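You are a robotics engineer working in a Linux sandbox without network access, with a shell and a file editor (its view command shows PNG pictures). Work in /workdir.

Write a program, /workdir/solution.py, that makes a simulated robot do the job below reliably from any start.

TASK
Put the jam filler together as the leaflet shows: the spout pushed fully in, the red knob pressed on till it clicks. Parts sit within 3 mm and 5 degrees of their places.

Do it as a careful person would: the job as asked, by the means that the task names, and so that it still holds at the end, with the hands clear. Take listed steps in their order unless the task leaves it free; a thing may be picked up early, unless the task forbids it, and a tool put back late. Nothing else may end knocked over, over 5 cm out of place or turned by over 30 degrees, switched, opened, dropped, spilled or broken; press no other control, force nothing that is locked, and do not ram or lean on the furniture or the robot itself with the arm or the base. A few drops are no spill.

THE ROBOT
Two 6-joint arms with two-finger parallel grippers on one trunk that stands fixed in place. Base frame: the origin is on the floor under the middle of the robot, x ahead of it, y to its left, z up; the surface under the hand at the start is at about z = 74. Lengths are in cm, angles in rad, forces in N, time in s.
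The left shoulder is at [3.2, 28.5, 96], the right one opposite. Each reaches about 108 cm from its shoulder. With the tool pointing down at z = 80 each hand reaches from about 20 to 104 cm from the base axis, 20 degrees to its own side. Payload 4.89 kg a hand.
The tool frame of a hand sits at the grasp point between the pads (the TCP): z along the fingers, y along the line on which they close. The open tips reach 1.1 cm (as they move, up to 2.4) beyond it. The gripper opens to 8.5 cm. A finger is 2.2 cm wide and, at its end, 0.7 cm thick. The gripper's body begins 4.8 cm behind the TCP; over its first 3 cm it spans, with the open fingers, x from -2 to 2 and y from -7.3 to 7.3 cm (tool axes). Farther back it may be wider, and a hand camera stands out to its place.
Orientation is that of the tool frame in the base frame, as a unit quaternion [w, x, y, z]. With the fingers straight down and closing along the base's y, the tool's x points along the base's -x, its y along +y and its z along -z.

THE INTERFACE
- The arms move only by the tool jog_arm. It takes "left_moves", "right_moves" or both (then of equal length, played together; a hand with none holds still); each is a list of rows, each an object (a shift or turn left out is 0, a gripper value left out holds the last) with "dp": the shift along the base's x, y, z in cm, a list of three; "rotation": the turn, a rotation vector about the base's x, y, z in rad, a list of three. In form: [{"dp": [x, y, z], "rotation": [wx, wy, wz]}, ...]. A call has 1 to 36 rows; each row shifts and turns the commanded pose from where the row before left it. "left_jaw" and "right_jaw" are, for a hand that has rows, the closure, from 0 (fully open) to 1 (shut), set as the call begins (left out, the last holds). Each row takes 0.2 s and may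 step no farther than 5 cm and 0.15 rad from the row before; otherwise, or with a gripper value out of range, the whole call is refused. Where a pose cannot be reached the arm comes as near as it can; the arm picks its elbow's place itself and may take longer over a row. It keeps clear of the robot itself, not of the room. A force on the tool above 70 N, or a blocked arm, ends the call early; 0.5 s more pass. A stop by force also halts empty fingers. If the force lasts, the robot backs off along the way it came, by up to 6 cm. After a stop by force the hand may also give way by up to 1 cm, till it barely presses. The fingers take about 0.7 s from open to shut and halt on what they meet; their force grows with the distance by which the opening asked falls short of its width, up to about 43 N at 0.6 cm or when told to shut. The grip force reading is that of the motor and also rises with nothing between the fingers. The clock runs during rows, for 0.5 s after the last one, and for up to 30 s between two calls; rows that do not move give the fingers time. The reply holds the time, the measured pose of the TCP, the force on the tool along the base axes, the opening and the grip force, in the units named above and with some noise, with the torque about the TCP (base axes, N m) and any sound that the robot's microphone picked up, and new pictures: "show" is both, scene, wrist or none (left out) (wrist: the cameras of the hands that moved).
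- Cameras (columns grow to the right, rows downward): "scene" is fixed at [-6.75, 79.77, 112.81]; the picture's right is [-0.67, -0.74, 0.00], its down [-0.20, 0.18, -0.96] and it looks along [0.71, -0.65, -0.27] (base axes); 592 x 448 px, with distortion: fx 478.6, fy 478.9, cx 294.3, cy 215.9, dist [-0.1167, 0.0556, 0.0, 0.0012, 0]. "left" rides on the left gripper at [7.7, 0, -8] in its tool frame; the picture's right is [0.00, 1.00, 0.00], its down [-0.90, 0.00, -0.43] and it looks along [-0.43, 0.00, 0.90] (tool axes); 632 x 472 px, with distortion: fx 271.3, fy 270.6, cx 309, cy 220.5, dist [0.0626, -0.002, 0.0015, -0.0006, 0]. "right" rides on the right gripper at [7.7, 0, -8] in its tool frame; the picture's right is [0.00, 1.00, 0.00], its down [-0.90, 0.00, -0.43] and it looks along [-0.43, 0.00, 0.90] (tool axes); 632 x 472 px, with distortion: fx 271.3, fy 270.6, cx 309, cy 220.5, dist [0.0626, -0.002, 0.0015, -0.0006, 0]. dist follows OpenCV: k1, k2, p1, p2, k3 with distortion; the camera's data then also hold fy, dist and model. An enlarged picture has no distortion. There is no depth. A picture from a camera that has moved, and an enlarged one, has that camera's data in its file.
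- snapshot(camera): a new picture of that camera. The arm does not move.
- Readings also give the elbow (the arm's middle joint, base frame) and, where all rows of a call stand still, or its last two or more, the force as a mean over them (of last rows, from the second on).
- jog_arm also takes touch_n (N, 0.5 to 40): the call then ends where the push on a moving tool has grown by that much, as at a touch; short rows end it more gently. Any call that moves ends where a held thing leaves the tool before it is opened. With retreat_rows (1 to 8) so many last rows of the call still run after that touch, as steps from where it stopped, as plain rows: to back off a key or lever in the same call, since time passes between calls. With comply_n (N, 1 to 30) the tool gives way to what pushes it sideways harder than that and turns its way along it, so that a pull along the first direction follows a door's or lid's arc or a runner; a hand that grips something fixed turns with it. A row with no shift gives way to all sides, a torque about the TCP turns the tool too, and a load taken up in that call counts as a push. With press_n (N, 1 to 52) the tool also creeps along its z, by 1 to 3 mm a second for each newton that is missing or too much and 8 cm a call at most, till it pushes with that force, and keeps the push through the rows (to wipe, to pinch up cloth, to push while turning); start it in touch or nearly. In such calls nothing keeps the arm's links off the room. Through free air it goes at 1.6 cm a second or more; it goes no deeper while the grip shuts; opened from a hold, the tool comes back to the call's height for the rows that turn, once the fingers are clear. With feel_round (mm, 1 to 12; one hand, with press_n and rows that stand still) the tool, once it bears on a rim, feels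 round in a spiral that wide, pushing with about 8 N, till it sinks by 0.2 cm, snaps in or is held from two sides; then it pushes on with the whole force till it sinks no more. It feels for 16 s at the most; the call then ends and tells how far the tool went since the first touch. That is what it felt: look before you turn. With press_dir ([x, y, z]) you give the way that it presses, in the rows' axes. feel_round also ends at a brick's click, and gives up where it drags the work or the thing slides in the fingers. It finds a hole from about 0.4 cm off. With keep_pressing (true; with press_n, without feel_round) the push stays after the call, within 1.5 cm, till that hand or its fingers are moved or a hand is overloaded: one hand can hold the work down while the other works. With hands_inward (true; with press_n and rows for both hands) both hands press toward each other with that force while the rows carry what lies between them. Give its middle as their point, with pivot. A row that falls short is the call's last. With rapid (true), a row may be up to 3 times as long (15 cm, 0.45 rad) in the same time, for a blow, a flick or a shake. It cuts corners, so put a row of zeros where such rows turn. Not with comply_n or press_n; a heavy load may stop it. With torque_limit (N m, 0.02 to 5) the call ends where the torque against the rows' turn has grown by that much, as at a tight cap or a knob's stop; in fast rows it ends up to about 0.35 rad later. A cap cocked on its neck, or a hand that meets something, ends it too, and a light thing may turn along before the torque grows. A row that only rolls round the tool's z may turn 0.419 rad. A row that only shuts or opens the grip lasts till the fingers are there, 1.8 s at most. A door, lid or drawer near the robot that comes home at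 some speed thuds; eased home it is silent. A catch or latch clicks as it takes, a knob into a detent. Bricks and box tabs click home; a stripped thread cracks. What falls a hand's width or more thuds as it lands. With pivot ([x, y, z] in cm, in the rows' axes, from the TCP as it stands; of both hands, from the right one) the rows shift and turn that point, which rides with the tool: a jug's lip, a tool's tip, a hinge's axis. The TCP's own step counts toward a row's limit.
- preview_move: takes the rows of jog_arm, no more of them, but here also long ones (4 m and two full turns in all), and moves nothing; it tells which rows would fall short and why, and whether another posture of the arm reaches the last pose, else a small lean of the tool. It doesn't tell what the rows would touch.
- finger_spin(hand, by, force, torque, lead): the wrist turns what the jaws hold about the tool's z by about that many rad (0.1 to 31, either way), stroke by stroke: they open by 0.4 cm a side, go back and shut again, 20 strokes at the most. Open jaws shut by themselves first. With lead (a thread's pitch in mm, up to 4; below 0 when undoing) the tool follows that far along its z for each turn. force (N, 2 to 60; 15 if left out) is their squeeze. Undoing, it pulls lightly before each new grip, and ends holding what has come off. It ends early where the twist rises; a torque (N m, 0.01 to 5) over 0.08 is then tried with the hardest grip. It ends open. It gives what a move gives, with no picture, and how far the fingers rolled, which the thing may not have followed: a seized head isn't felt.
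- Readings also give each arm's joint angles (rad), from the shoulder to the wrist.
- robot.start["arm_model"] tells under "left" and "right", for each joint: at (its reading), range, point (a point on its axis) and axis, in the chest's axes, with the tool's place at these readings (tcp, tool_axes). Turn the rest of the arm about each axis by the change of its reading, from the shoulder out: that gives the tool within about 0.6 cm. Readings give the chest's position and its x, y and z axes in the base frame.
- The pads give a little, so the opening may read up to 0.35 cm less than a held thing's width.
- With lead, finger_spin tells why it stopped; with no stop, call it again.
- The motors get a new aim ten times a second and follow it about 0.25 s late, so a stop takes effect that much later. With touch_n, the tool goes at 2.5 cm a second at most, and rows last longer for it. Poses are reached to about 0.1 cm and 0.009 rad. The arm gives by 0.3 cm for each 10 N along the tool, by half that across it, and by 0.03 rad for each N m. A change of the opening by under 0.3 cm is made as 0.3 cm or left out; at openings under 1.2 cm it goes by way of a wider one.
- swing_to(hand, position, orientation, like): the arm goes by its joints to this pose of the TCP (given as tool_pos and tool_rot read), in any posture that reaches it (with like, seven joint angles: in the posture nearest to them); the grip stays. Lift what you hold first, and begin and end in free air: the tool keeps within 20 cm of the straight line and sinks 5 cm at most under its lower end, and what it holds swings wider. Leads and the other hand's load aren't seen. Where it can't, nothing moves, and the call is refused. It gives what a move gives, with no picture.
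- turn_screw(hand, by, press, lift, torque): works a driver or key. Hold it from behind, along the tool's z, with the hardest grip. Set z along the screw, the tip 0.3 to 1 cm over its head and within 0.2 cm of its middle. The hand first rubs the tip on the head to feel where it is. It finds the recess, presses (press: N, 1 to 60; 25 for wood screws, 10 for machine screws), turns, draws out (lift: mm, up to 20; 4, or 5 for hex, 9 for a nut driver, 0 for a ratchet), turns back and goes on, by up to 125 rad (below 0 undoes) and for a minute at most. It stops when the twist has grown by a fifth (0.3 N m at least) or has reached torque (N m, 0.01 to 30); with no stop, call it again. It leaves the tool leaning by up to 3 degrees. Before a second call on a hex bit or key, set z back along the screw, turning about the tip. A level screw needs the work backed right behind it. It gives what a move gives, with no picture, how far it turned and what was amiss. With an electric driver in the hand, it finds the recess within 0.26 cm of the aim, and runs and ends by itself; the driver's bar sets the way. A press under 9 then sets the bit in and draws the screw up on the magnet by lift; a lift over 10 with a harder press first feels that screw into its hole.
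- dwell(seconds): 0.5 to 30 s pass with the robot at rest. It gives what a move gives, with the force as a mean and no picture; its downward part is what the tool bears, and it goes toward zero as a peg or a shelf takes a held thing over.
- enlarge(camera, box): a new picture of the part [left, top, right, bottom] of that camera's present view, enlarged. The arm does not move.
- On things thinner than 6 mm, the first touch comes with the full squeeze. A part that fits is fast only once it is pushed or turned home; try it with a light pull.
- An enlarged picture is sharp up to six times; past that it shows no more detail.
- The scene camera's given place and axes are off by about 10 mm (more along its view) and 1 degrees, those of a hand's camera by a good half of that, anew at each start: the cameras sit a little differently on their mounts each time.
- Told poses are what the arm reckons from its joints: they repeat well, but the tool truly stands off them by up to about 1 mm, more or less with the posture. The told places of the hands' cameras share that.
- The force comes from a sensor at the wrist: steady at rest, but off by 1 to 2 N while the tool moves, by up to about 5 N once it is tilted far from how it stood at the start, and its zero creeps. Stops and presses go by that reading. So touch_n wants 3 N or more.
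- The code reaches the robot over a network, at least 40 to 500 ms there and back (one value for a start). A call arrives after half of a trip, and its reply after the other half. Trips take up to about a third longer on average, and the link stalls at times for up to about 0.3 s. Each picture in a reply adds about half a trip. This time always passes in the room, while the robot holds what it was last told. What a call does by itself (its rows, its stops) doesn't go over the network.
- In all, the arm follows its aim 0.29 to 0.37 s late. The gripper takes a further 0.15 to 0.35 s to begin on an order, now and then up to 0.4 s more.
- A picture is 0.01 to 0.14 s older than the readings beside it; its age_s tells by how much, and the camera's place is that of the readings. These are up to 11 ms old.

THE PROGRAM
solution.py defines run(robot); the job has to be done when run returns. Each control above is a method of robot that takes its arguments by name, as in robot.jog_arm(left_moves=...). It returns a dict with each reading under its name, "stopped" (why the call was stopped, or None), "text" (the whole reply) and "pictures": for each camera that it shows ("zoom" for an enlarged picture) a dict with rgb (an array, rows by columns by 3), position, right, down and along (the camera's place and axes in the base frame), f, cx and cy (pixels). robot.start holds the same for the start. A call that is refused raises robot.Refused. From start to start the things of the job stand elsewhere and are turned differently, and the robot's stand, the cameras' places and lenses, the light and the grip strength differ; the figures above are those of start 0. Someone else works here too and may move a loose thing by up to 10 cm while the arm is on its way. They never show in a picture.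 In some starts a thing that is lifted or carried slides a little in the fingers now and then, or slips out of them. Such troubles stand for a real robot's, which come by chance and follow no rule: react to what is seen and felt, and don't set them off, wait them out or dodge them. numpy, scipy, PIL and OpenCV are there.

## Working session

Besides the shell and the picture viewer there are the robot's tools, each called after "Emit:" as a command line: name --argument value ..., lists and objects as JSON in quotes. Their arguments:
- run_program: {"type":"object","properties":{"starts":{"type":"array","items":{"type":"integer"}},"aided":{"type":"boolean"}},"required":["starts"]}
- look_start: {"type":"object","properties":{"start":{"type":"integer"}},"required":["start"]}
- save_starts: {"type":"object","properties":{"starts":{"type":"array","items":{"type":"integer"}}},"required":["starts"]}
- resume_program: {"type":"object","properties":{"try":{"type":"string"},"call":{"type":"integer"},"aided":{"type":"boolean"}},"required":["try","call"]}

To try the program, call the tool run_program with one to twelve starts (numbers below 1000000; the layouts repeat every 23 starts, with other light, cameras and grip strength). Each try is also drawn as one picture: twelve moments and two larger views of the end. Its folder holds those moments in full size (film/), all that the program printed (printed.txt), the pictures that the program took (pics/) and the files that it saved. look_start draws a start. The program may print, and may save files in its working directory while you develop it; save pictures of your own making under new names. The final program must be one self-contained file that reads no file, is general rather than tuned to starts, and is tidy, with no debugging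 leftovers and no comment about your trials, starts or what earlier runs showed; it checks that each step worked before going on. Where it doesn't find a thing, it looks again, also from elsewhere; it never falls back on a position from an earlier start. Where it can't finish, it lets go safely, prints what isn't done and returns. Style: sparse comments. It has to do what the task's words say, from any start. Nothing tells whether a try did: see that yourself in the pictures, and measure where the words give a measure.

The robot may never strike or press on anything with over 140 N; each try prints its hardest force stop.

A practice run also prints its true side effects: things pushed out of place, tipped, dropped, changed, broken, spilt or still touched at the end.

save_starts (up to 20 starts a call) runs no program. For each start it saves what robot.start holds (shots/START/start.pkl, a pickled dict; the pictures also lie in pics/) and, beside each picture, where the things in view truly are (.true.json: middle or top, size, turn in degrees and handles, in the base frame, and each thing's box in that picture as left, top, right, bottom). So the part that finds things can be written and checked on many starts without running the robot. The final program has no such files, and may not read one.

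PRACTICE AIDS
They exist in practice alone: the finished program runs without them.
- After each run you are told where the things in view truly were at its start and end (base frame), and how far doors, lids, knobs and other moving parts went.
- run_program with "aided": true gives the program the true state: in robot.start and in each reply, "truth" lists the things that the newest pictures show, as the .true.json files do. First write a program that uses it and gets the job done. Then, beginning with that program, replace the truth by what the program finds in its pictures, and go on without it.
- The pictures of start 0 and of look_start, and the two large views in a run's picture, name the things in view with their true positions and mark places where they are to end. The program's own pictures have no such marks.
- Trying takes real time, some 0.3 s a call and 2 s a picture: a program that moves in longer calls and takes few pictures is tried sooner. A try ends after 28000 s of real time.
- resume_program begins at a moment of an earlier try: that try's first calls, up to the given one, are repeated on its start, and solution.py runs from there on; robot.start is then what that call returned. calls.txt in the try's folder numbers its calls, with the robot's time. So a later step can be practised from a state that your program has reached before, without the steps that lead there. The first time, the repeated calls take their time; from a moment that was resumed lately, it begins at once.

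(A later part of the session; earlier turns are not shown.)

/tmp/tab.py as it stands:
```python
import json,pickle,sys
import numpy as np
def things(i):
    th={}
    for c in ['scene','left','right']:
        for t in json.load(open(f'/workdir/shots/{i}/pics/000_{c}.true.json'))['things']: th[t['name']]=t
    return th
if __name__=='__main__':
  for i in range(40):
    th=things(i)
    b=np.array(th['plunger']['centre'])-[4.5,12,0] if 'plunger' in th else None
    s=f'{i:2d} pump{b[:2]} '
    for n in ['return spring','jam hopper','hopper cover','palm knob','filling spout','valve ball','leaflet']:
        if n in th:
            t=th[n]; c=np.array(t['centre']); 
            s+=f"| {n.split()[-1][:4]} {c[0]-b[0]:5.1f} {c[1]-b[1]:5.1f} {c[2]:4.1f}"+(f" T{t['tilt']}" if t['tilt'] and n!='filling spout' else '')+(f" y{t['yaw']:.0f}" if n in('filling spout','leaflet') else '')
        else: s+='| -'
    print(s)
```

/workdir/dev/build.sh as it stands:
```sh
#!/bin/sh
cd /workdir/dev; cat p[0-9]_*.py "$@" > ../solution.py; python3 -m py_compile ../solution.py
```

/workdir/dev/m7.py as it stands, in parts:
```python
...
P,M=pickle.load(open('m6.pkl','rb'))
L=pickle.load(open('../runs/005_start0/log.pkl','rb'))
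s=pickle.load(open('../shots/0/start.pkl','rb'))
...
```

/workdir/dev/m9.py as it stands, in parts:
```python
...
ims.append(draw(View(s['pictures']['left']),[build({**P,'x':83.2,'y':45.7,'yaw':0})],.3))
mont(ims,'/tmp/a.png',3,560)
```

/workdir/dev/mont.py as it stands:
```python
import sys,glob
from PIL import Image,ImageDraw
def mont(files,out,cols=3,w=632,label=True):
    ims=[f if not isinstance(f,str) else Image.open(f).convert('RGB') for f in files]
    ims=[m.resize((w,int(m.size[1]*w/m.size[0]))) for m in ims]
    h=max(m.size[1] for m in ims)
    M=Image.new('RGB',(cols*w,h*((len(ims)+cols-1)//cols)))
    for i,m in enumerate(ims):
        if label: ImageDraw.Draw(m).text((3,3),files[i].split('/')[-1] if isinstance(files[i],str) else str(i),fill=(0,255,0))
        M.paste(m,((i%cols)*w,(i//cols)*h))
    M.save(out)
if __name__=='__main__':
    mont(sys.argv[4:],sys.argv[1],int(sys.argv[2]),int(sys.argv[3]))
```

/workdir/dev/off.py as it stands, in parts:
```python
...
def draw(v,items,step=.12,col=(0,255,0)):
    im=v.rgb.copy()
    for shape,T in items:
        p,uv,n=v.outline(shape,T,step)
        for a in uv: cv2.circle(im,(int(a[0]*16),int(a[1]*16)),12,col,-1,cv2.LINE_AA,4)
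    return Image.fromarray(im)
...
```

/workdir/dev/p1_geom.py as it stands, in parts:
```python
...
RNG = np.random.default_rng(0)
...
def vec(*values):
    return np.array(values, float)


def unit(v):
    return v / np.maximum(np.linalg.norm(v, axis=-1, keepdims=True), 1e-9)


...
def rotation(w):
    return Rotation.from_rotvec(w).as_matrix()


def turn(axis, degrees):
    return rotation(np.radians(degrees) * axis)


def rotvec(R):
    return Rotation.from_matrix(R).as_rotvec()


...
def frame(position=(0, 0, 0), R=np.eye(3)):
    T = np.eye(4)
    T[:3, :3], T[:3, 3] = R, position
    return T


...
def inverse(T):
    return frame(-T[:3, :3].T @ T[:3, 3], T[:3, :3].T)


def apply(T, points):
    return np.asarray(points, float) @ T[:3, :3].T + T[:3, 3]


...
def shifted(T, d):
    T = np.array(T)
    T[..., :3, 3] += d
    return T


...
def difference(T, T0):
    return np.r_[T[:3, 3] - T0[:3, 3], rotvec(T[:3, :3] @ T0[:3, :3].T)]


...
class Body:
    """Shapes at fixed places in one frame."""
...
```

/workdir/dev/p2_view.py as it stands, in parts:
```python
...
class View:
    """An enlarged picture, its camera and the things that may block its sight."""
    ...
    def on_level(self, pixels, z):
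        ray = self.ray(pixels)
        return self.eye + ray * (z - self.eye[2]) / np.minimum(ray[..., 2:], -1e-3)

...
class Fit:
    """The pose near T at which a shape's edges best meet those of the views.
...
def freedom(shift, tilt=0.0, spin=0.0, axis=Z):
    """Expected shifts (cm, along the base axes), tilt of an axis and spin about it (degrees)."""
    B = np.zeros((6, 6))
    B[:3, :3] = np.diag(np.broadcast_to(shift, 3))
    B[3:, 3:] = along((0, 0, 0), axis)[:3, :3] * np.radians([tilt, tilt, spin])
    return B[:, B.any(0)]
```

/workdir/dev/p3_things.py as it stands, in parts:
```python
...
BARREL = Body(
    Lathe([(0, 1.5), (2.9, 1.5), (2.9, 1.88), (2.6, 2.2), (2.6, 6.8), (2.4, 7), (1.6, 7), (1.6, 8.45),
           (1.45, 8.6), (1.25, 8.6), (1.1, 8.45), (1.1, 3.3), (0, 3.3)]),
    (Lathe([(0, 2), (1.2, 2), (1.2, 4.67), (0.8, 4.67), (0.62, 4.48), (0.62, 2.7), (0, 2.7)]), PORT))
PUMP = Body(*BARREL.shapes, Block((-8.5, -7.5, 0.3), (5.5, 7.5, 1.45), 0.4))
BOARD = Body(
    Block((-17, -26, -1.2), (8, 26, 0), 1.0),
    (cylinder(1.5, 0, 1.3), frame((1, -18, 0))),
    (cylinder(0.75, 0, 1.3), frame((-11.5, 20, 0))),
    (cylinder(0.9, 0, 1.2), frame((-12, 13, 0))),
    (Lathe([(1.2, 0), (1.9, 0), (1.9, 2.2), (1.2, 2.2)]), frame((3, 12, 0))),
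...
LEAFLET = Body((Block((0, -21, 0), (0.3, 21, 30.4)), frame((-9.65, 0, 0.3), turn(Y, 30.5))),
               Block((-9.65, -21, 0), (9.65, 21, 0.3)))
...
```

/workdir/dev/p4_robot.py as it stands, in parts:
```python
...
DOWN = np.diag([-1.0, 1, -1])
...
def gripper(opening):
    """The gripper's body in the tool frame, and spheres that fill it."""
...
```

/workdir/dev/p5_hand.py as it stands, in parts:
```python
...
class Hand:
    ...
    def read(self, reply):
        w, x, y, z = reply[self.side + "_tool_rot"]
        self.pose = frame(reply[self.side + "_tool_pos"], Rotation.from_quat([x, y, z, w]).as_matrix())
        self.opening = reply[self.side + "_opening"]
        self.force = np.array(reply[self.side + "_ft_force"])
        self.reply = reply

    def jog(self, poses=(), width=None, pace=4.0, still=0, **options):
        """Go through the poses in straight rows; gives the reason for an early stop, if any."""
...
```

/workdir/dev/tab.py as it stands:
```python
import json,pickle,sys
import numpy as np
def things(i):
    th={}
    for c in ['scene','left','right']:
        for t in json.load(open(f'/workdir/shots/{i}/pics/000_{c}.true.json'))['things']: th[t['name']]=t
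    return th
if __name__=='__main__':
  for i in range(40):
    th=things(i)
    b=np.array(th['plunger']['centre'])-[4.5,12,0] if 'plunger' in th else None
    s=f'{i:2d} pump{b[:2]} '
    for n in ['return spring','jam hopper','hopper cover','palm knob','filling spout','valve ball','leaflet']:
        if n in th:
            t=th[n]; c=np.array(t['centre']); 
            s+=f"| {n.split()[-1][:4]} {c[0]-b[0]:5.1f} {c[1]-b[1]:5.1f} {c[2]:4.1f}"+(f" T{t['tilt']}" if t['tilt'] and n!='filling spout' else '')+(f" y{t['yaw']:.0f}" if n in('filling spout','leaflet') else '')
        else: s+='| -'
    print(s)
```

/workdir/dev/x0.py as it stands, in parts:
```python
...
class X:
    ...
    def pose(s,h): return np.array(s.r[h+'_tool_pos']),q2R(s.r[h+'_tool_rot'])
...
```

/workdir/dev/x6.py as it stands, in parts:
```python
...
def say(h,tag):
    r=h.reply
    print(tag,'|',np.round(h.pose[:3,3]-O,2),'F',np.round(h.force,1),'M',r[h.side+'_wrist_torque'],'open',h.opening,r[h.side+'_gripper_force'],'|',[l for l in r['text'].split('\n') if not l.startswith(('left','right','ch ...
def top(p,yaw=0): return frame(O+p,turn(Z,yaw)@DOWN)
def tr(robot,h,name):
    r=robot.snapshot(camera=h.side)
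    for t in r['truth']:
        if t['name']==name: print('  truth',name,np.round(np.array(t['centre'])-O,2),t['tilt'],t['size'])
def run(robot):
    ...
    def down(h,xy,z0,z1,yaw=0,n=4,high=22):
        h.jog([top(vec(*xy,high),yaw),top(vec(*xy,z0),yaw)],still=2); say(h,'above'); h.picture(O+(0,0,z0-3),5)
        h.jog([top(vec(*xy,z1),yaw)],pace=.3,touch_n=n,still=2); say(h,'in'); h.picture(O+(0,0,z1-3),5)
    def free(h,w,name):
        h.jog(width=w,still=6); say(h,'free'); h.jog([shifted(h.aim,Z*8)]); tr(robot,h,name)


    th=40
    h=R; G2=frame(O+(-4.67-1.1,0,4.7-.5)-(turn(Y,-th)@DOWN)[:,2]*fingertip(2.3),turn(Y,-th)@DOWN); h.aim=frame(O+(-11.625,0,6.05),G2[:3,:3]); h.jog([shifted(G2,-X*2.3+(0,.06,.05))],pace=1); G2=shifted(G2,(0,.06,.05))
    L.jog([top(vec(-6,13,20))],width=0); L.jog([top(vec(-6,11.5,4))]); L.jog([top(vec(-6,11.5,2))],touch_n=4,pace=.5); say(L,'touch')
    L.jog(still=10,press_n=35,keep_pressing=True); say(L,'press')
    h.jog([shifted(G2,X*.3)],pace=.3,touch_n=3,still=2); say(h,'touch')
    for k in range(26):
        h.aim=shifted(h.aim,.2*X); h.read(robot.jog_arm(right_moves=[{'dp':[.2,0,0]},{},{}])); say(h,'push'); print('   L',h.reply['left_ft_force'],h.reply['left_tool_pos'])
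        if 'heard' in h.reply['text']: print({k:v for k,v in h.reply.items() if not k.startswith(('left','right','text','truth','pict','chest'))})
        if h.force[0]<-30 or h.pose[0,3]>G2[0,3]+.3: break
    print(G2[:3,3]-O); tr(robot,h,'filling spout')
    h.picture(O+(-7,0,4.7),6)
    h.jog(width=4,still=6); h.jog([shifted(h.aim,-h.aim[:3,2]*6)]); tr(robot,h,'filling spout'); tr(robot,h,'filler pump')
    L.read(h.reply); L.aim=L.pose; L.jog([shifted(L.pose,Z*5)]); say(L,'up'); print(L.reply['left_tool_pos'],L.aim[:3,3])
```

```bash
cd /workdir; python3 - <<'E'
s=open('/workdir/dev/x6.py').read()
s=s.replace("L.jog(still=10,press_n=35,keep_pressing=True); say(L,'press')","L.jog([shifted(L.aim,-X*.45)],still=10,press_n=48,keep_pressing=True); say(L,'press')")
s=s.replace("h.pose[0,3]>G2[0,3]+.3","h.pose[0,3]>G2[0,3]+.5")
a=s.index("    h.jog(width=4,still=6); h.jog([shifted(h.aim,-h.aim[:3,2]*6)])")
s=s[:a]+'''
    for k in range(5):
        h.aim=shifted(h.aim,-.25*X); h.read(robot.jog_arm(right_moves=[{'dp':[-.25,0,0]},{},{}])); say(h,'pull')
        if h.force[0]>5: break
    tr(robot,h,'filling spout'); tr(robot,h,'filler pump')
'''
open('/workdir/dev/x7.py','w').write(s)
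E
dev/build.sh x7.py
```

```text
(no output)
```

Emit:
resume_program --try "runs/011_start0" --call 133 --aided true

```text
start 0: the program ran to its end; ended at 233 s after 24 calls; force stops 0; side effects: filler board is still touched; filler spout is still touched; picture: runs/014_start0/film.png
truly, at the start (base frame, cm): valve ball middle [64.0, 7.0, 77.0], turned -90.0 degrees; return spring middle [66.4, 12.2, 76.8], turned 50.0 degrees; plunger middle [79.0, 6.0, 81.5], turned -90.0 degrees; jam hopper middle [83.6, -27.0, 79.2], turned 119.0 degrees; hopper cover middle [66.1, -26.6, 76.6], turned 47.0 degrees; filling spout middle [62.5, -4.9, 77.2], turned 169.0 degrees; palm knob middle [60.1, 13.6, 76.7], turned 168.0 degrees; filler pump middle [74.5, -6.0, 79.5], turned -90.0 degrees; filler board middle [71.5, -6.0, 75.7], turned -90.0 degrees; leaflet middle [71.7, 45.4, 87.3], turned -83.0 degrees
truly, at the end (base frame, cm): plunger middle [76.5, -6.0, 88.3], turned -92.0 degrees; jam hopper middle [76.4, -5.9, 86.2], turned 119.0 degrees; hopper cover middle [76.4, -6.0, 90.9], turned 47.0 degrees; filling spout middle [68.8, -6.0, 79.8], turned 26.0 degrees; palm knob middle [76.5, -6.0, 95.0], turned 165.0 degrees; filler board middle [71.6, -6.0, 75.7], turned -90.0 degrees; filler pump middle [74.9, -6.0, 79.5], turned -90.0 degrees; small piece of dough middle [108.1, 10.0, 74.9]; leaflet middle [71.7, 45.4, 87.3], turned -83.0 degrees; steel tray middle [112.5, -14.5, 76.1], turned -91.0 degrees
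touch | [-5.98 11.55  2.47] F [0.3 0.3 0.4] M [-0.06, -0.02, 0.03] open 0.0 33.5 | ["stopped in row 5 (left hand): the force on the tool changed by as much as was asked; the commanded pose now lies on the row's line, as far along as the tool got"]
press | [-6.03 11.54  2.45] F [-1.9  5.9 47.5] M [0.09, 0.34, -0.03] open 0.0 33.0 | []
touch | [-7.33 -0.04  6.08] F [-1.8  2.   0.4] M [-0.03, -0.11, -0.02] open 2.28 42.8 | ["stopped in row 10 (right hand): the force on the tool changed by as much as was asked; the commanded pose now lies on the row's line, as far along as the tool got"]
push | [-7.32 -0.04  6.08] F [-7.4  0.1  1.1] M [-0.07, -0.06, -0.06] open 2.28 42.9 | []
   L [-1.5, 5.9, 47.2] [69.98, 5.53, 77.65]
push | [-7.31 -0.03  6.09] F [-11.6  -1.    1.7] M [-0.07, 0.03, -0.07] open 2.28 43.1 | []
   L [-1.0, 5.5, 47.0] [69.98, 5.53, 77.65]
push | [-7.3  -0.04  6.09] F [-17.8  -0.5   1.9] M [-0.05, 0.09, -0.07] open 2.28 42.8 | []
   L [-0.3, 5.6, 46.5] [69.98, 5.53, 77.65]
push | [-7.2  -0.02  6.1 ] F [-21.1  -2.1   2.6] M [-0.11, 0.19, -0.07] open 2.28 42.3 | []
   L [0.1, 5.8, 46.3] [69.99, 5.53, 77.65]
push | [-7.01 -0.02  6.09] F [-19.   -0.3   1.9] M [-0.07, 0.16, -0.06] open 2.28 42.5 | []
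   L [0.3, 5.4, 46.3] [70.0, 5.53, 77.65]
push | [-6.9  -0.01  6.06] F [-21.2  -1.3   2.9] M [-0.07, 0.19, -0.04] open 2.28 42.9 | []
   L [0.4, 5.6, 46.7] [70.01, 5.53, 77.65]
push | [-6.56  0.    6.11] F [-20.7  -0.5   3. ] M [-0.13, 0.16, -0.16] open 2.28 43.3 | []
   L [1.0, 5.3, 46.3] [70.03, 5.52, 77.65]
[-7.32532126  0.06        6.1035597 ]
  truth filling spout [-6.6  0.   4.7] 90 [2.3, 2.3, 8.4]
pull | [-6.55  0.    6.11] F [-12.8   0.4   1.8] M [-0.07, 0.15, -0.1] open 2.28 42.5 | []
pull | [-6.56 -0.01  6.09] F [-4.8  1.9  0.5] M [-0.07, 0.03, -0.08] open 2.28 42.9 | []
pull | [-6.61 -0.02  6.08] F [-1.1  0.6  0. ] M [-0.07, -0.04, -0.09] open 2.28 42.8 | []
pull | [-6.83 -0.01  6.03] F [-0.8  0.8  0.5] M [-0.09, -0.07, -0.09] open 2.28 43.1 | []
pull | [-7.14 -0.01  6.03] F [-0.4  0.8  0. ] M [-0.06, -0.03, -0.08] open 2.28 42.5 | []
  truth filling spout [-7.2  0.   4.6] 91 [2.3, 2.3, 8.4]
  truth filler pump [-1.1  0.   4.3] 0 [15.0, 14.0, 8.6]
```

```bash
cd /workdir
python3 - <<'E'
s=open('/workdir/dev/x7.py').read()
a=s.index("    L.jog([top(vec(-6,13,20))]"); b=s.index("    h.jog([shifted(G2,X*.3)]")
s=s[:a]+'''    Rl=turn(X,-35)@DOWN; H=frame(O+(-2,6.3,1.5)-Rl[:,2]*2.45,Rl)
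    L.jog([shifted(H,(0,10,16))],width=0); L.jog([shifted(H,Z*2)]); L.jog([shifted(H,-Z)],touch_n=4,pace=.5); say(L,'touch')
    L.jog([shifted(L.aim,-X*.9)],pace=.1,still=10,press_n=48,press_dir=[0,0,-1],keep_pressing=True); say(L,'press')
'''+s[b:]
s=s.replace("h.force[0]<-30","h.force[0]<-40").replace("G2[0,3]+.5","G2[0,3]+.4")
s=s.replace("range(5)","range(9)")
open('/workdir/dev/x8.py','w').write(s)
E
dev/build.sh x8.py
```

```text
(no output)
```

Emit:
resume_program --try "runs/011_start0" --call 133 --aided true

```text
start 0: the program ran to its end; ended at 242 s after 30 calls; force stops 0; side effects: filler base is still touched; filler spout is still touched; picture: runs/015_start0/film.png
truly, at the start (base frame, cm): valve ball middle [64.0, 7.0, 77.0], turned -90.0 degrees; return spring middle [66.4, 12.2, 76.8], turned 50.0 degrees; plunger middle [79.0, 6.0, 81.5], turned -90.0 degrees; jam hopper middle [83.6, -27.0, 79.2], turned 119.0 degrees; hopper cover middle [66.1, -26.6, 76.6], turned 47.0 degrees; filling spout middle [62.5, -4.9, 77.2], turned 169.0 degrees; palm knob middle [60.1, 13.6, 76.7], turned 168.0 degrees; filler pump middle [74.5, -6.0, 79.5], turned -90.0 degrees; filler board middle [71.5, -6.0, 75.7], turned -90.0 degrees; leaflet middle [71.7, 45.4, 87.3], turned -83.0 degrees
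truly, at the end (base frame, cm): plunger middle [76.2, -5.9, 88.3], turned -91.0 degrees; jam hopper middle [76.1, -5.9, 86.2], turned 119.0 degrees; hopper cover middle [76.2, -5.9, 90.9], turned 48.0 degrees; filling spout middle [68.1, -6.0, 79.8], turned 18.0 degrees; palm knob middle [76.2, -5.9, 95.0], turned 166.0 degrees; filler board middle [71.6, -6.0, 75.7], turned -90.0 degrees; filler pump middle [74.6, -6.0, 79.5], turned -89.0 degrees; small piece of dough middle [108.1, 10.0, 74.9]; steel tray middle [112.5, -14.5, 76.1], turned -91.0 degrees; leaflet middle [71.7, 45.4, 87.3], turned -83.0 degrees; salt bag middle [103.7, 34.5, 75.6], turned -62.0 degrees
| [-7.39 -0.01  6.07] F [-0.9  0.4  0.6] M [-0.07, -0.09, -0.09] open 2.28 42.6 | ["stopped in row 11 (right hand): the force on the tool changed by as much as was asked; the commanded pose now lies on the row's line, as far along as the tool got"]
push | [-7.36  0.    6.1 ] F [-8.1 -0.6 -1.2] M [-0.07, 0.0, -0.08] open 2.28 42.8 | []
   L [11.6, -0.6, 47.2] [73.82, 1.82, 78.91]
push | [-7.36  0.    6.1 ] F [-12.6  -1.7   1.2] M [-0.06, 0.03, -0.07] open 2.28 42.6 | []
   L [11.8, -0.6, 46.8] [73.82, 1.82, 78.91]
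push | [-7.35  0.    6.1 ] F [-18.5  -1.    1.6] M [-0.07, 0.11, -0.07] open 2.28 43.0 | []
   L [12.1, -0.5, 46.7] [73.82, 1.82, 78.91]
push | [-7.26  0.    6.1 ] F [-22.4  -3.1   2.4] M [-0.14, 0.24, -0.11] open 2.28 42.6 | []
   L [12.1, -0.4, 46.4] [73.82, 1.82, 78.91]
push | [-7.14  0.02  6.11] F [-23.   -1.5   1.2] M [-0.1, 0.28, -0.12] open 2.28 42.8 | []
   L [12.4, -0.5, 46.5] [73.82, 1.83, 78.91]
push | [-6.98  0.01  6.08] F [-25.5  -1.9   1.2] M [-0.11, 0.25, -0.19] open 2.28 42.5 | []
   L [12.8, -0.6, 46.4] [73.82, 1.83, 78.91]
push | [-6.97  0.01  6.08] F [-29.8  -2.4   1.7] M [-0.1, 0.26, -0.22] open 2.28 42.9 | []
   L [13.0, -0.7, 46.3] [73.82, 1.83, 78.91]
push | [-6.94  0.01  6.08] F [-33.8  -3.1   2.1] M [-0.11, 0.33, -0.27] open 2.28 42.8 | []
   L [13.8, -0.4, 46.0] [73.83, 1.83, 78.91]
push | [-6.8   0.02  6.11] F [-39.4  -4.3   2.7] M [-0.13, 0.41, -0.29] open 2.28 42.7 | []
   L [14.7, -1.4, 46.9] [73.9, 1.85, 78.91]
[-7.32532126  0.06        6.1035597 ]
  truth filling spout [-6.9  0.   4.7] 90 [2.3, 2.3, 8.4]
pull | [-6.75  0.01  6.1 ] F [-29.6  -2.7   1.5] M [-0.14, 0.38, -0.21] open 2.28 42.9 | []
pull | [-6.75  0.    6.1 ] F [-21.2  -1.6   0.8] M [-0.07, 0.29, -0.13] open 2.28 42.5 | []
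pull | [-6.75  0.    6.09] F [-14.8  -1.9   0.6] M [-0.1, 0.28, -0.14] open 2.28 42.6 | []
pull | [-6.77  0.    6.08] F [-6.8 -0.6 -0.6] M [-0.08, 0.18, -0.09] open 2.28 42.9 | []
pull | [-6.83 -0.01  6.1 ] F [-0.7  0.4 -0.9] M [-0.06, -0.01, -0.08] open 2.28 42.9 | []
pull | [-7.03 -0.01  6.05] F [-0.7  0.5 -0.1] M [-0.07, -0.01, -0.09] open 2.28 42.6 | []
pull | [-7.25 -0.03  6.04] F [-0.6  0.7  1. ] M [-0.06, -0.04, -0.07] open 2.28 42.8 | []
pull | [-7.45 -0.01  6.02] F [-0.5  0.8  1.4] M [-0.06, -0.04, -0.08] open 2.28 42.7 | []
pull | [-7.74 -0.01  6.02] F [-0.4  0.5  1.1] M [-0.03, -0.09, -0.06] open 2.28 42.8 | []
  truth filling spout [-7.9  0.   4.6] 91 [2.3, 2.3, 8.4]
  truth filler pump [-1.4  0.   4.3] 0 [15.0, 14.0, 8.6]
```

```bash
cd /workdir; tail -32 runs/015_start0/calls.txt | tr '\n' ';'; python3 - <<'E'
s=open('/workdir/dev/x8.py').read()
a=s.index("    h=R; G2=")
s=s[:a]+'''
    h=R
    def step(d,tag):
        h.read(robot.jog_arm(right_moves=[{'dp':list(d)},{},{}])); say(h,tag); h.aim=h.pose
    say(h,'begin')
    h.jog(width=3.2,still=6); h.aim=h.pose; say(h,'open')
    step((-2.4,0,0),'back'); h.jog(width=0,still=6); say(h,'shut')
    for k in range(20):
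        step((.2,0,0),'push')
        if h.force[0]<-38: break
    tr(robot,h,'filling spout'); tr(robot,h,'filler pump')
    for k in range(9):
        step((-.25,0,0),'pull')
        if h.force[0]>6: break
    tr(robot,h,'filling spout'); tr(robot,h,'filler pump')
'''
open('/workdir/dev/x9.py','w').write(s)
E
dev/build.sh x9.py
```

```text
132 199.7 s jog_arm;133 199.8 s enlarge;134 199.9 s snapshot;135 200.1 s snapshot;136 201.5 s jog_arm;137 204.7 s jog_arm;138 206.4 s jog_arm;139 208.3 s jog_arm;140 213.1 s jog_arm;141 215.8 s jog_arm;142 217.2 s jog_arm;143 218.5 s jog_arm;144 219.9 s jog_arm;145 221.2 s jog_arm;146 222.6 s jog_arm;147 224.0 s jog_arm;148 225.3 s jog_arm;149 226.7 s jog_arm;150 228.1 s jog_arm;151 228.2 s snapshot;152 228.3 s enlarge;153 229.8 s jog_arm;154 231.2 s jog_arm;155 232.5 s jog_arm;156 233.9 s jog_arm;157 235.2 s jog_arm;158 237.4 s jog_arm;159 238.8 s jog_arm;160 240.1 s jog_arm;161 241.5 s jog_arm;162 241.6 s snapshot;163 241.8 s snapshot;
```

Emit:
resume_program --try "runs/015_start0" --call 157 --aided true

```text
start 0: the program ran to its end; ended at 266 s after 26 calls; force stops 0; side effects: filler base is still touched; filler spout is still touched; picture: runs/016_start0/film.png
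truly, at the start (base frame, cm): valve ball middle [64.0, 7.0, 77.0], turned -90.0 degrees; return spring middle [66.4, 12.2, 76.8], turned 50.0 degrees; plunger middle [79.0, 6.0, 81.5], turned -90.0 degrees; jam hopper middle [83.6, -27.0, 79.2], turned 119.0 degrees; hopper cover middle [66.1, -26.6, 76.6], turned 47.0 degrees; filling spout middle [62.5, -4.9, 77.2], turned 169.0 degrees; palm knob middle [60.1, 13.6, 76.7], turned 168.0 degrees; filler pump middle [74.5, -6.0, 79.5], turned -90.0 degrees; filler board middle [71.5, -6.0, 75.7], turned -90.0 degrees; leaflet middle [71.7, 45.4, 87.3], turned -83.0 degrees
truly, at the end (base frame, cm): jam hopper middle [76.3, -5.8, 86.2], turned 120.0 degrees; hopper cover middle [76.3, -5.9, 90.9], turned 48.0 degrees; filling spout middle [68.4, -6.0, 79.8], turned 69.0 degrees; palm knob middle [76.3, -5.8, 95.0], turned 166.0 degrees; filler pump middle [74.8, -5.9, 79.5], turned -89.0 degrees; filler board middle [71.7, -5.9, 75.7], turned -90.0 degrees; small piece of dough middle [108.1, 10.0, 74.9]; steel tray middle [112.5, -14.5, 76.1], turned -91.0 degrees; leaflet middle [71.7, 45.4, 87.3], turned -83.0 degrees; salt bag middle [103.7, 34.5, 75.6], turned -62.0 degrees
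begin | [-6.85 -0.01  6.09] F [-0.7  0.4 -0.9] M [-0.06, -0.01, -0.08] open 2.28 42.4 | []
open | [-6.75 -0.01  6.04] F [-0.9  0.7  0.3] M [-0.1, -0.04, -0.1] open 3.24 0.2 | []
back | [-9.12 -0.03  6.09] F [-0.9  0.5  0.6] M [-0.05, 0.0, -0.07] open 3.24 0.1 | []
shut | [-9.22  0.03  6.08] F [-3.7 -0.7  1.4] M [-0.03, 0.0, -0.08] open 0.89 42.9 | []
push | [-9.2  -0.01  6.11] F [-8.8 -0.2  2. ] M [-0.02, 0.1, -0.06] open 0.89 43.1 | []
push | [-9.19 -0.01  6.15] F [-15.1  -1.9   3. ] M [-0.07, 0.15, -0.14] open 0.89 42.7 | []
push | [-9.18  0.01  6.15] F [-19.4  -2.9   4.7] M [-0.08, 0.19, -0.18] open 0.89 42.5 | []
push | [-9.15  0.01  6.16] F [-25.2  -2.1   5.4] M [-0.08, 0.28, -0.15] open 0.89 42.4 | []
push | [-9.11  0.02  6.19] F [-29.8  -3.    6. ] M [-0.09, 0.39, -0.15] open 0.89 43.4 | []
push | [-9.07  0.02  6.23] F [-33.5  -3.8   6.2] M [-0.09, 0.39, -0.13] open 0.89 42.8 | []
push | [-9.01  0.03  6.23] F [-38.   -4.4   6.7] M [-0.11, 0.42, -0.13] open 0.89 42.9 | []
push | [-8.94  0.04  6.24] F [-42.1  -4.9   8.4] M [-0.16, 0.41, -0.17] open 0.89 43.0 | []
  truth filling spout [-6.8  0.   4.6] 90 [2.3, 2.3, 8.4]
  truth filler pump [-1.2  0.1  4.3] 0 [15.0, 14.0, 8.6]
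pull | [-8.92  0.04  6.23] F [-34.7  -3.8   6.1] M [-0.1, 0.42, -0.1] open 0.89 43.2 | []
pull | [-8.92  0.03  6.22] F [-26.7  -2.3   4.7] M [-0.08, 0.34, -0.09] open 0.89 43.0 | []
pull | [-8.93  0.05  6.2 ] F [-20.8  -3.2   4.4] M [-0.08, 0.23, -0.11] open 0.89 43.0 | []
pull | [-8.94  0.01  6.18] F [-14.5  -0.7   3.4] M [-0.03, 0.08, -0.05] open 0.89 43.4 | []
pull | [-8.96  0.    6.15] F [-6.1  0.5  2.2] M [0.01, -0.03, -0.01] open 0.89 43.1 | []
pull | [-8.97 -0.01  6.13] F [-0.1  0.2  2.8] M [-0.01, -0.19, -0.05] open 0.89 42.6 | []
pull | [-9.31  0.01  6.14] F [-0.4 -0.2  1.9] M [-0.03, -0.21, -0.09] open 0.89 43.1 | []
pull | [-9.54  0.01  6.13] F [0.  0.  2.1] M [-0.04, -0.17, -0.08] open 0.89 42.3 | []
pull | [-9.78  0.    6.09] F [-0.1  0.   1.4] M [-0.04, -0.14, -0.08] open 0.89 42.5 | []
  truth filling spout [-7.6  0.   4.6] 91 [2.3, 2.3, 8.4]
  truth filler pump [-1.2  0.1  4.3] 0 [15.0, 14.0, 8.6]
```

```bash
cd /workdir
cat > dev/c1.py <<'E'
exec(open('/workdir/dev/off.py').read())
import time
from scipy.optimize import least_squares
for d in sys.argv[1:]:
    log,truth,O=pickle.load(open(d+'/log.pkl','rb'))
    t0=time.time(); obs=[]; ims=[]
    for p in log:
        if p['tag']!='pump': continue
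        v=View(p)
        f=Fit(BARREL,frame(O),[v],freedom(.7,0,2))
        f=Fit(BARREL,f.T,[v],freedom(.15,1,1),points=500)
        c=apply(f.T,(0,0,6.5)); q=apply(inverse(v.told),c)
        obs.append((p['hand'],v.told,q,v.told[:3,:3].T@f.T[:3,:3])); ims.append(draw(v,[(BARREL,f.T)]))
        #print(p['hand'],np.round(difference(f.T,frame(O)),3),round(f.score,2))
    def res(x,sd):
        r=[x[3:].reshape(2,6)/np.repeat((.45,.008),3)]
        for h,told,q,Rq in obs:
            m=x[3:9] if h=='left' else x[9:15]
            e=apply(inverse(told@frame(m[:3],rotation(m[3:]))),x[:3])-q
            u=unit(q); r.append((e-(e@u)*u)/.03+(e@u)*u/sd)
        return np.concatenate([a.ravel() for a in r])
    for sd in (10,.4,.15):
        s=least_squares(res,np.r_[O+(0,0,6.5),np.zeros(12)],args=(sd,))
        cov=np.sqrt(np.diag(np.linalg.inv(s.jac.T@s.jac)))
        print(d[-7:],sd,'P err',np.round(s.x[:3]-O-(0,0,6.5),3),'L',np.round(s.x[3:9],3),'R',np.round(s.x[9:],3),'chi',round(2*s.cost,1))
    print(' sd',np.round(cov,3))
    s=least_squares(res,s.x,args=(10,))
    out=[]
    for h,told,q,Rq in obs:
        m=s.x[3:9] if h=='left' else s.x[9:15]; C=told@frame(m[:3],rotation(m[3:]))
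        e=apply(inverse(C),s.x[:3])-q; out.append((round(e@unit(q),2),np.round(np.degrees(rotvec(C[:3,:3]@Rq)),1).tolist()))
    print(out,time.time()-t0)
mont(ims,'/tmp/a.png',4,470)
E
python3 dev/c1.py runs/006_start0 runs/006_start15 runs/006_start2
```

```text
_start0 10 P err [-0.041 -0.062  0.078] L [ 0.02  -0.234  0.06   0.006 -0.002  0.008] R [-0.372 -0.038  0.691  0.001 -0.009  0.006] chi 19.0
_start0 0.4 P err [-0.041 -0.062  0.077] L [ 0.021 -0.236  0.059  0.006 -0.003  0.008] R [-0.372 -0.04   0.69   0.001 -0.009  0.006] chi 19.3
_start0 0.15 P err [-0.04  -0.062  0.07 ] L [ 0.022 -0.245  0.054  0.006 -0.003  0.008] R [-0.371 -0.047  0.684  0.001 -0.009  0.006] chi 20.7
 sd [0.014 0.014 0.047 0.079 0.081 0.041 0.003 0.003 0.001 0.079 0.076 0.045 0.003 0.003 0.001]
[(np.float64(-0.1), [0.0, -0.0, 0.0]), (np.float64(-0.06), [-0.2, 0.0, -0.0]), (np.float64(-0.04), [-0.2, 0.1, -0.1]), (np.float64(-0.03), [-0.1, -0.0, 0.0]), (np.float64(-0.06), [0.0, 0.0, 0.0]), (np.float64(-0.09), [0.0, 0.1, 0.1]), (np.float64(-0.08), [-0.1, 0.0, -0.1]), (np.float64(-0.04), [-0.1, 0.0, -0.0]), (np.float64(-0.09), [-0.1, 0.0, -0.1]), (np.float64(-0.07), [-0.1, 0.1, 0.0]), (np.float64(-0.03), [-0.1, 0.1, -0.0]), (np.float64(-0.01), [-0.0, 0.0, 0.0])] 1.9727396965026855
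start15 10 P err [ 0.004  0.055 -0.064] L [ 0.243  0.168  0.517 -0.003 -0.     0.004] R [-0.059  0.083  0.671  0.001 -0.009 -0.   ] chi 27.5
start15 0.4 P err [ 0.004  0.054 -0.067] L [ 0.241  0.165  0.516 -0.003 -0.     0.004] R [-0.062  0.08   0.669  0.001 -0.009 -0.   ] chi 28.0
start15 0.15 P err [ 0.007  0.053 -0.08 ] L [ 0.234  0.152  0.512 -0.003  0.     0.004] R [-0.073  0.063  0.662  0.001 -0.008 -0.   ] chi 30.1
 sd [0.015 0.014 0.048 0.077 0.081 0.039 0.003 0.003 0.001 0.079 0.078 0.046 0.003 0.003 0.001]
[(np.float64(-0.08), [-0.2, 0.1, -0.1]), (np.float64(-0.14), [0.1, 0.2, -0.1]), (np.float64(-0.09), [0.1, 0.2, -0.3]), (np.float64(-0.11), [-0.1, 0.3, -0.1]), (np.float64(-0.07), [-0.2, -0.0, -0.2]), (np.float64(-0.03), [-0.2, -0.2, -0.0]), (np.float64(-0.08), [-0.0, -0.0, -0.0]), (np.float64(-0.09), [0.0, -0.2, -0.1]), (np.float64(-0.01), [0.0, -0.0, -0.1]), (np.float64(-0.04), [-0.0, -0.0, 0.0]), (np.float64(-0.05), [0.0, 0.0, -0.1]), (np.float64(-0.05), [0.1, 0.1, 0.0])] 1.8851866722106934
_start2 10 P err [-0.    -0.058  0.073] L [-0.336 -0.454  0.28   0.006  0.004  0.001] R [-0.403 -0.502 -0.095 -0.009  0.006 -0.003] chi 56.5
_start2 0.4 P err [-0.    -0.057  0.071] L [-0.336 -0.457  0.278  0.006  0.004  0.001] R [-0.401 -0.502 -0.093 -0.009  0.006 -0.003] chi 57.0
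_start2 0.15 P err [-0.001 -0.056  0.063] L [-0.337 -0.471  0.266  0.005  0.004  0.001] R [-0.389 -0.496 -0.082 -0.009  0.005 -0.003] chi 59.7
 sd [0.015 0.014 0.05  0.079 0.085 0.038 0.003 0.003 0.001 0.082 0.084 0.043 0.003 0.003 0.001]
[(np.float64(-0.05), [-0.0, -0.6, -0.1]), (np.float64(0.12), [-0.5, -0.2, -0.0]), (np.float64(0.0), [-0.2, -0.4, -0.1]), (np.float64(0.12), [-0.1, -0.5, 0.0]), (np.float64(-0.05), [0.4, -0.1, 0.0]), (np.float64(-0.01), [0.5, -0.0, 0.0]), (np.float64(-0.08), [-0.0, 0.2, -0.1]), (np.float64(-0.04), [-0.3, 0.1, -0.1]), (np.float64(-0.14), [-0.1, 0.2, -0.0]), (np.float64(-0.12), [-0.1, 0.2, 0.0]), (np.float64(-0.09), [0.0, 0.1, -0.0]), (np.float64(-0.01), [0.1, 0.0, 0.1])] 1.8588142395019531
```

View /tmp/a.png

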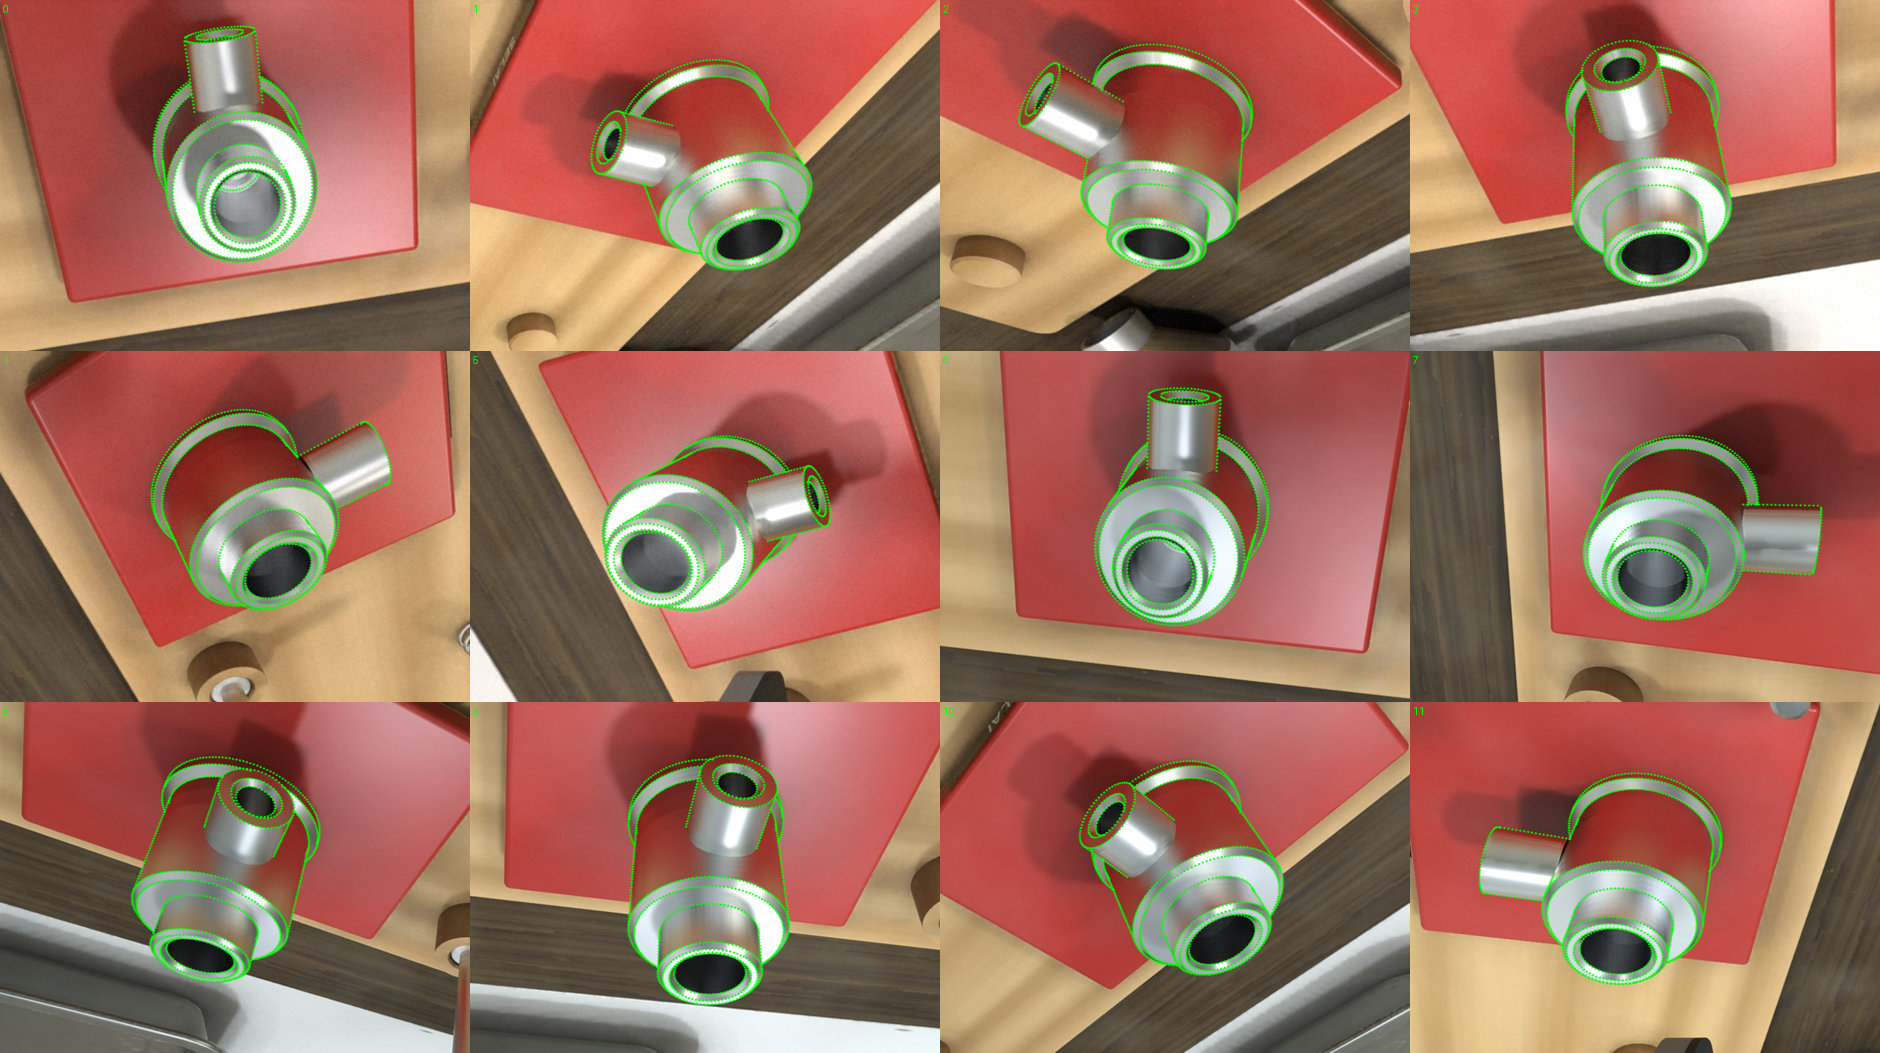

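```bash
cd /workdir
cat >> dev/off.py <<'E'
def undist(p):
    K=np.array([[p['f'],0,p['cx']],[0,p.get('fy',p['f']),p['cy']],[0,0,1]]); K2=K.copy(); K2[1,1]=K[0,0]
    return dict(p,rgb=cv2.undistort(np.ascontiguousarray(p['rgb']),K,np.array(p['dist']),None,K2))
def start_views(i):
    st=pickle.load(open(f'/workdir/shots/{i}/start.pkl','rb')); vs=[]
    for s in ('left','right'):
        w,x,y,z=st[s+'_tool_rot']; T=frame(st[s+'_tool_pos'],Rotation.from_quat([x,y,z,w]).as_matrix())
        vs.append(View(undist(st['pictures'][s]),blinds=[(gripper(8.5)[0],T)]))
    return st,vs
from tab import things
E
cat > dev/b1.py <<'E'
exec(open('/workdir/dev/off.py').read())
import time
SURFACE=74
STAND=Body(*PUMP.shapes,*BOARD.shapes)
def redness(rgb):
    r,g,b=np.moveaxis(cv2.GaussianBlur(rgb.astype(np.float32),(0,0),1),2,0)
    return (r-np.maximum(g,b))/(r+25)
def find_stand(views):
    seeds=[]
    for v in views:
        mask=cv2.morphologyEx((redness(v.rgb)>.36).astype(np.uint8),cv2.MORPH_OPEN,np.ones((3,3)))
        for c in cv2.findContours(mask,cv2.RETR_EXTERNAL,cv2.CHAIN_APPROX_SIMPLE)[0]:
            pts=v.on_level(c[:,0],SURFACE+2.7)[:,:2].astype(np.float32)
            (x,y),(w,h),a=cv2.minAreaRect(pts)
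            miss=abs(w-14.5)+abs(h-14.5)
            if miss<12: seeds.append((miss,x,y,(a+45)%90-45))
    fits=[]
    for miss,x,y,a in sorted(seeds)[:4]:
        T=frame((x,y,SURFACE+1.2),turn(Z,a))@frame((1.5,0,0))
        f=Fit(STAND,T,views,freedom((1.5,1.5,.5),0,4),points=700)
        fits.append(f)
    return fits,sorted(seeds)
ims=[]
for i in range(40):
    t0=time.time(); st,vs=start_views(i); th=things(i)
    O=np.array(th['plunger']['centre'])-(3,12,6.3)
    fits,seeds=find_stand(vs); f=max(fits,key=lambda f:f.score)
    v=vs[0]; v.blinds+= [(STAND,f.T)]
    best=None
    for k in range(4):
        g=Fit(LEAFLET,f.T@frame((-3+RNG.normal()*2*(k>0),51.3,-1.2),turn(Z,RNG.normal()*3*(k>0))),vs,freedom((3,1.2,0),0,4),points=500)
        if best is None or g.score>best.score: best=g
    g=best
    e=np.round(difference(g.T,frame((*th['leaflet']['centre'][:2],74),turn(Z,th['leaflet']['yaw']+90)))[[0,1,5]]*(1,1,57),1) if 'leaflet' in th else None
    print(i,np.round(difference(f.T,frame(O))[[0,1,2,5]]*(1,1,1,57),1),[round(float(x.score),2) for x in fits],'leaf',e,round(g.score,2),g.count,round(time.time()-t0,1),np.round(st['left_tool_pos']),np.round(st['right_tool_pos']))
    if i<12: ims.append(draw(v,[(STAND,f.T),(LEAFLET,g.T)],.5))
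mont(ims,'/tmp/a.png',4,470)
E
python3 dev/b1.py
```

```text
0 [-0.5  0.6  0.9  0.6] [0.23, 0.28] leaf [ 0.1 -0.   0.1] 0.67 63 1.9 [ 57.  18. 107.] [ 68. -29. 106.]
1 [ -3.4  -4.2   0.5 -50.8] [0.04, 0.05, 0.03] leaf [ 30.2 -18.4 -56.1] 0.08 62 2.4 [ 57.  21. 102.] [ 60. -26. 100.]
2 [ 0.7 -0.4  0.4  0.2] [0.24, 0.24, 0.04] leaf [ 0.7 -0.2 -0.4] 0.48 103 1.9 [ 66.  33. 111.] [ 53. -18. 109.]
3 [-0.  -0.5  0.5 -0.5] [0.28, 0.28] leaf [ 0.4 -0.4 -0.4] 0.51 83 1.4 [ 55.  11. 106.] [ 50. -34. 107.]
4 [ 0.6 -0.  -0.7  0.6] [0.24, 0.19] leaf [0.1 0.1 0.8] 0.64 74 1.4 [ 66.  26. 106.] [ 62. -29. 106.]
5 [-0.1 -0.1  0.3  0.4] [0.24, 0.24] leaf [ 0.5 -0.7 -0.7] 0.44 96 1.4 [ 62.  21. 103.] [ 52. -22. 110.]
6 [ 1.  -0.2 -0.7 -0.4] [0.35, 0.05] leaf [ 0.9  0.2 -0.4] 0.59 51 1.4 [ 50.  25. 103.] [ 68. -29. 101.]
7 [ 0.6 -1.   0.2  0.1] [0.33, 0.33, 0.05] leaf [ 0.3 -0.6  0.1] 0.6 72 1.8 [ 60.  29. 108.] [ 62. -21. 103.]
8 [-0.5 -0.5  0.6 -0.8] [0.25, 0.06] leaf [ 0.4 -0.5 -0.2] 0.51 92 1.7 [ 57.  18. 106.] [ 50. -26. 106.]
9 [ 0.1 -0.1  0.6 -0.6] [0.29, 0.29] leaf [-0.2 -0.2  0. ] 0.84 53 1.3 [ 57.  28. 104.] [ 69. -26. 104.]
10 [-0.1  0.   0.4  0.1] [0.25, 0.27] leaf [ 0.8 -0.7 -1. ] 0.79 61 2.0 [ 62.  25. 108.] [ 62. -27. 106.]
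11 [ 0.5 -0.3 -0.6  0.3] [0.26, 0.11] leaf [ 0.3 -0.2  0.5] 0.69 80 1.4 [ 55.  13. 111.] [ 56. -35. 104.]
12 [ 0.3  0.1 -0.6 -0.8] [0.24, 0.09] leaf [0.5 0.5 0. ] 0.57 89 1.6 [ 55.  11. 101.] [ 60. -31. 108.]
13 [-0.7 -0.6  0.1 -0.3] [0.18, 0.15] leaf [-0.4 -0.6  0.3] 0.61 72 1.6 [ 54.  14. 102.] [ 51. -34. 101.]
14 [ 0.1 -0.2  0.1  0.2] [0.23, 0.23] leaf [0.5 1.2 0.3] 0.62 65 1.5 [ 52.  20. 106.] [ 58. -35. 102.]
15 [-0.4 -0.2  0.3  0.3] [0.27, 0.28] leaf [-0.7 -0.2  0.4] 0.65 79 1.7 [ 54.  14. 108.] [ 46. -40. 102.]
16 [-0.3 -0.8  0.4  0.4] [0.21, 0.08, 0.21] leaf [-0.2 -0.9 -0.4] 0.53 104 2.0 [ 54.  15. 109.] [ 55. -25. 107.]
17 [-0.  -0.5  0.3  0.1] [0.3, 0.3] leaf [ 0.1  0.  -0.4] 0.79 62 1.3 [ 58.  24. 103.] [ 63. -29. 101.]
18 [ 0.4 -0.3 -0.3  0. ] [0.31, 0.3] leaf [ 0.7 -0.3  0.2] 0.53 106 1.5 [ 66.  23. 104.] [ 53. -17. 107.]
19 [-0.3 -0.1  0.4 -0. ] [0.28, 0.28] leaf [ 6.7 -0.6  0.5] 0.65 45 1.3 [ 69.  28. 103.] [ 67. -33. 105.]
20 [-0.5 -0.2  0.7  1. ] [0.18, 0.16] leaf [-0.2 -0.2 -0.3] 0.45 99 1.5 [ 61.  22. 105.] [ 55. -24. 108.]
21 [-0.4 -0.3 -0.2  0.5] [0.24, 0.23] leaf [-0.8 -0.2  0.6] 0.58 77 1.4 [ 64.  21. 108.] [ 58. -32. 109.]
22 [-0.  -0.3  0.5 -0.4] [0.28, 0.02, 0.09] leaf [ 0.4 -0.3 -0.5] 0.68 63 1.9 [ 59.  24. 103.] [ 60. -33. 103.]
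23 [0.1 0.1 0.5 0.3] [0.29, 0.28, 0.04] leaf [ 0.5  0.4 -0.3] 0.65 54 1.7 [ 60.  26. 100.] [ 63. -28. 110.]
24 [-0.3 -0.4 -0.  -0.3] [0.2] leaf None 0.5 62 0.9 [ 51.  23. 105.] [ 70. -24. 102.]
25 [-0.2 -0.4  0.9  0.3] [0.27, 0.27, 0.05] leaf [-0.2 -0.5 -0. ] 0.48 74 1.8 [ 63.  27. 110.] [ 60. -22. 102.]
26 [ 0.2  0.8 -0.4  0.1] [0.31, 0.31] leaf [ 0.2  0.6 -0. ] 0.71 72 1.4 [ 65.  15. 105.] [ 55. -40. 105.]
27 [ 0.3 -0.8  0.6 -0.2] [0.22, 0.21] leaf [-0.5  0.5 -0.2] 0.49 97 1.5 [ 68.  23. 104.] [ 52. -20. 107.]
28 [-0.  -0.2  0.1 -0.3] [0.23, 0.01] leaf [-0.2 -0.4 -0.1] 0.55 71 1.4 [ 54.  13. 103.] [ 60. -31. 105.]
29 [0.6 0.6 0.3 0.5] [0.27, 0.27] leaf [-0.   0.8  0.4] 0.49 96 1.5 [ 62.  26. 104.] [ 61. -21. 109.]
30 [-0.3  0.5  1.1 -0.2] [0.15, 0.06, 0.21, 0.11] leaf [-0.5  1.1  0.1] 0.58 61 2.1 [ 69.  38. 105.] [ 65. -21. 103.]
31 [ 0.7 -0.5  0.5  0.4] [0.24, 0.18] leaf [ 0.3 -0.8  0.9] 0.49 90 1.5 [ 68.  23. 103.] [ 56. -20. 103.]
32 [ 0.  -0.1 -0.9  0.5] [0.26, 0.27, 0.24, 0.08] leaf [ 0.2 -1.   0.1] 0.55 70 2.1 [ 65.  32. 108.] [ 66. -23. 104.]
33 [ 0.3  0.4  0.5 -0.2] [0.19, 0.18] leaf [-0.6 -0.2 -0.3] 0.65 58 1.4 [ 52.  20. 101.] [ 59. -25. 106.]
34 [ 0.4 -0.1  0.1 -0.2] [0.27, 0.27] leaf [1.7 0.1 0. ] 0.69 65 1.4 [ 54.  15. 109.] [ 63. -41. 108.]
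35 [-0.6 -0.4  0.7  0.1] [0.3, 0.31] leaf [-0.5 -0.5 -0.4] 0.61 69 1.5 [ 55.  12. 105.] [ 66. -38. 108.]
36 [-0.9 -0.1  1.4  0.4] [0.21, 0.2] leaf [-1.2 -0.2  0.9] 0.46 90 1.6 [ 55.  10. 104.] [ 52. -34. 111.]
37 [ 1.2  0.1 -0.8  0.5] [0.31, 0.23] leaf [0.6 0.3 0.1] 0.58 101 1.5 [ 53.  17. 110.] [ 64. -27. 111.]
38 [-0.4 -0.3  0.2  0.2] [0.3, 0.31] leaf [-0.6 -0.3  0.4] 0.62 65 1.4 [ 54.  15. 110.] [ 65. -44. 110.]
39 [-0.4  0.7  0.6  0.1] [0.23, 0.24, 0.04] leaf [-0.8  0.5 -0.7] 0.72 64 1.8 [ 54.  15. 106.] [ 64. -42. 101.]
```

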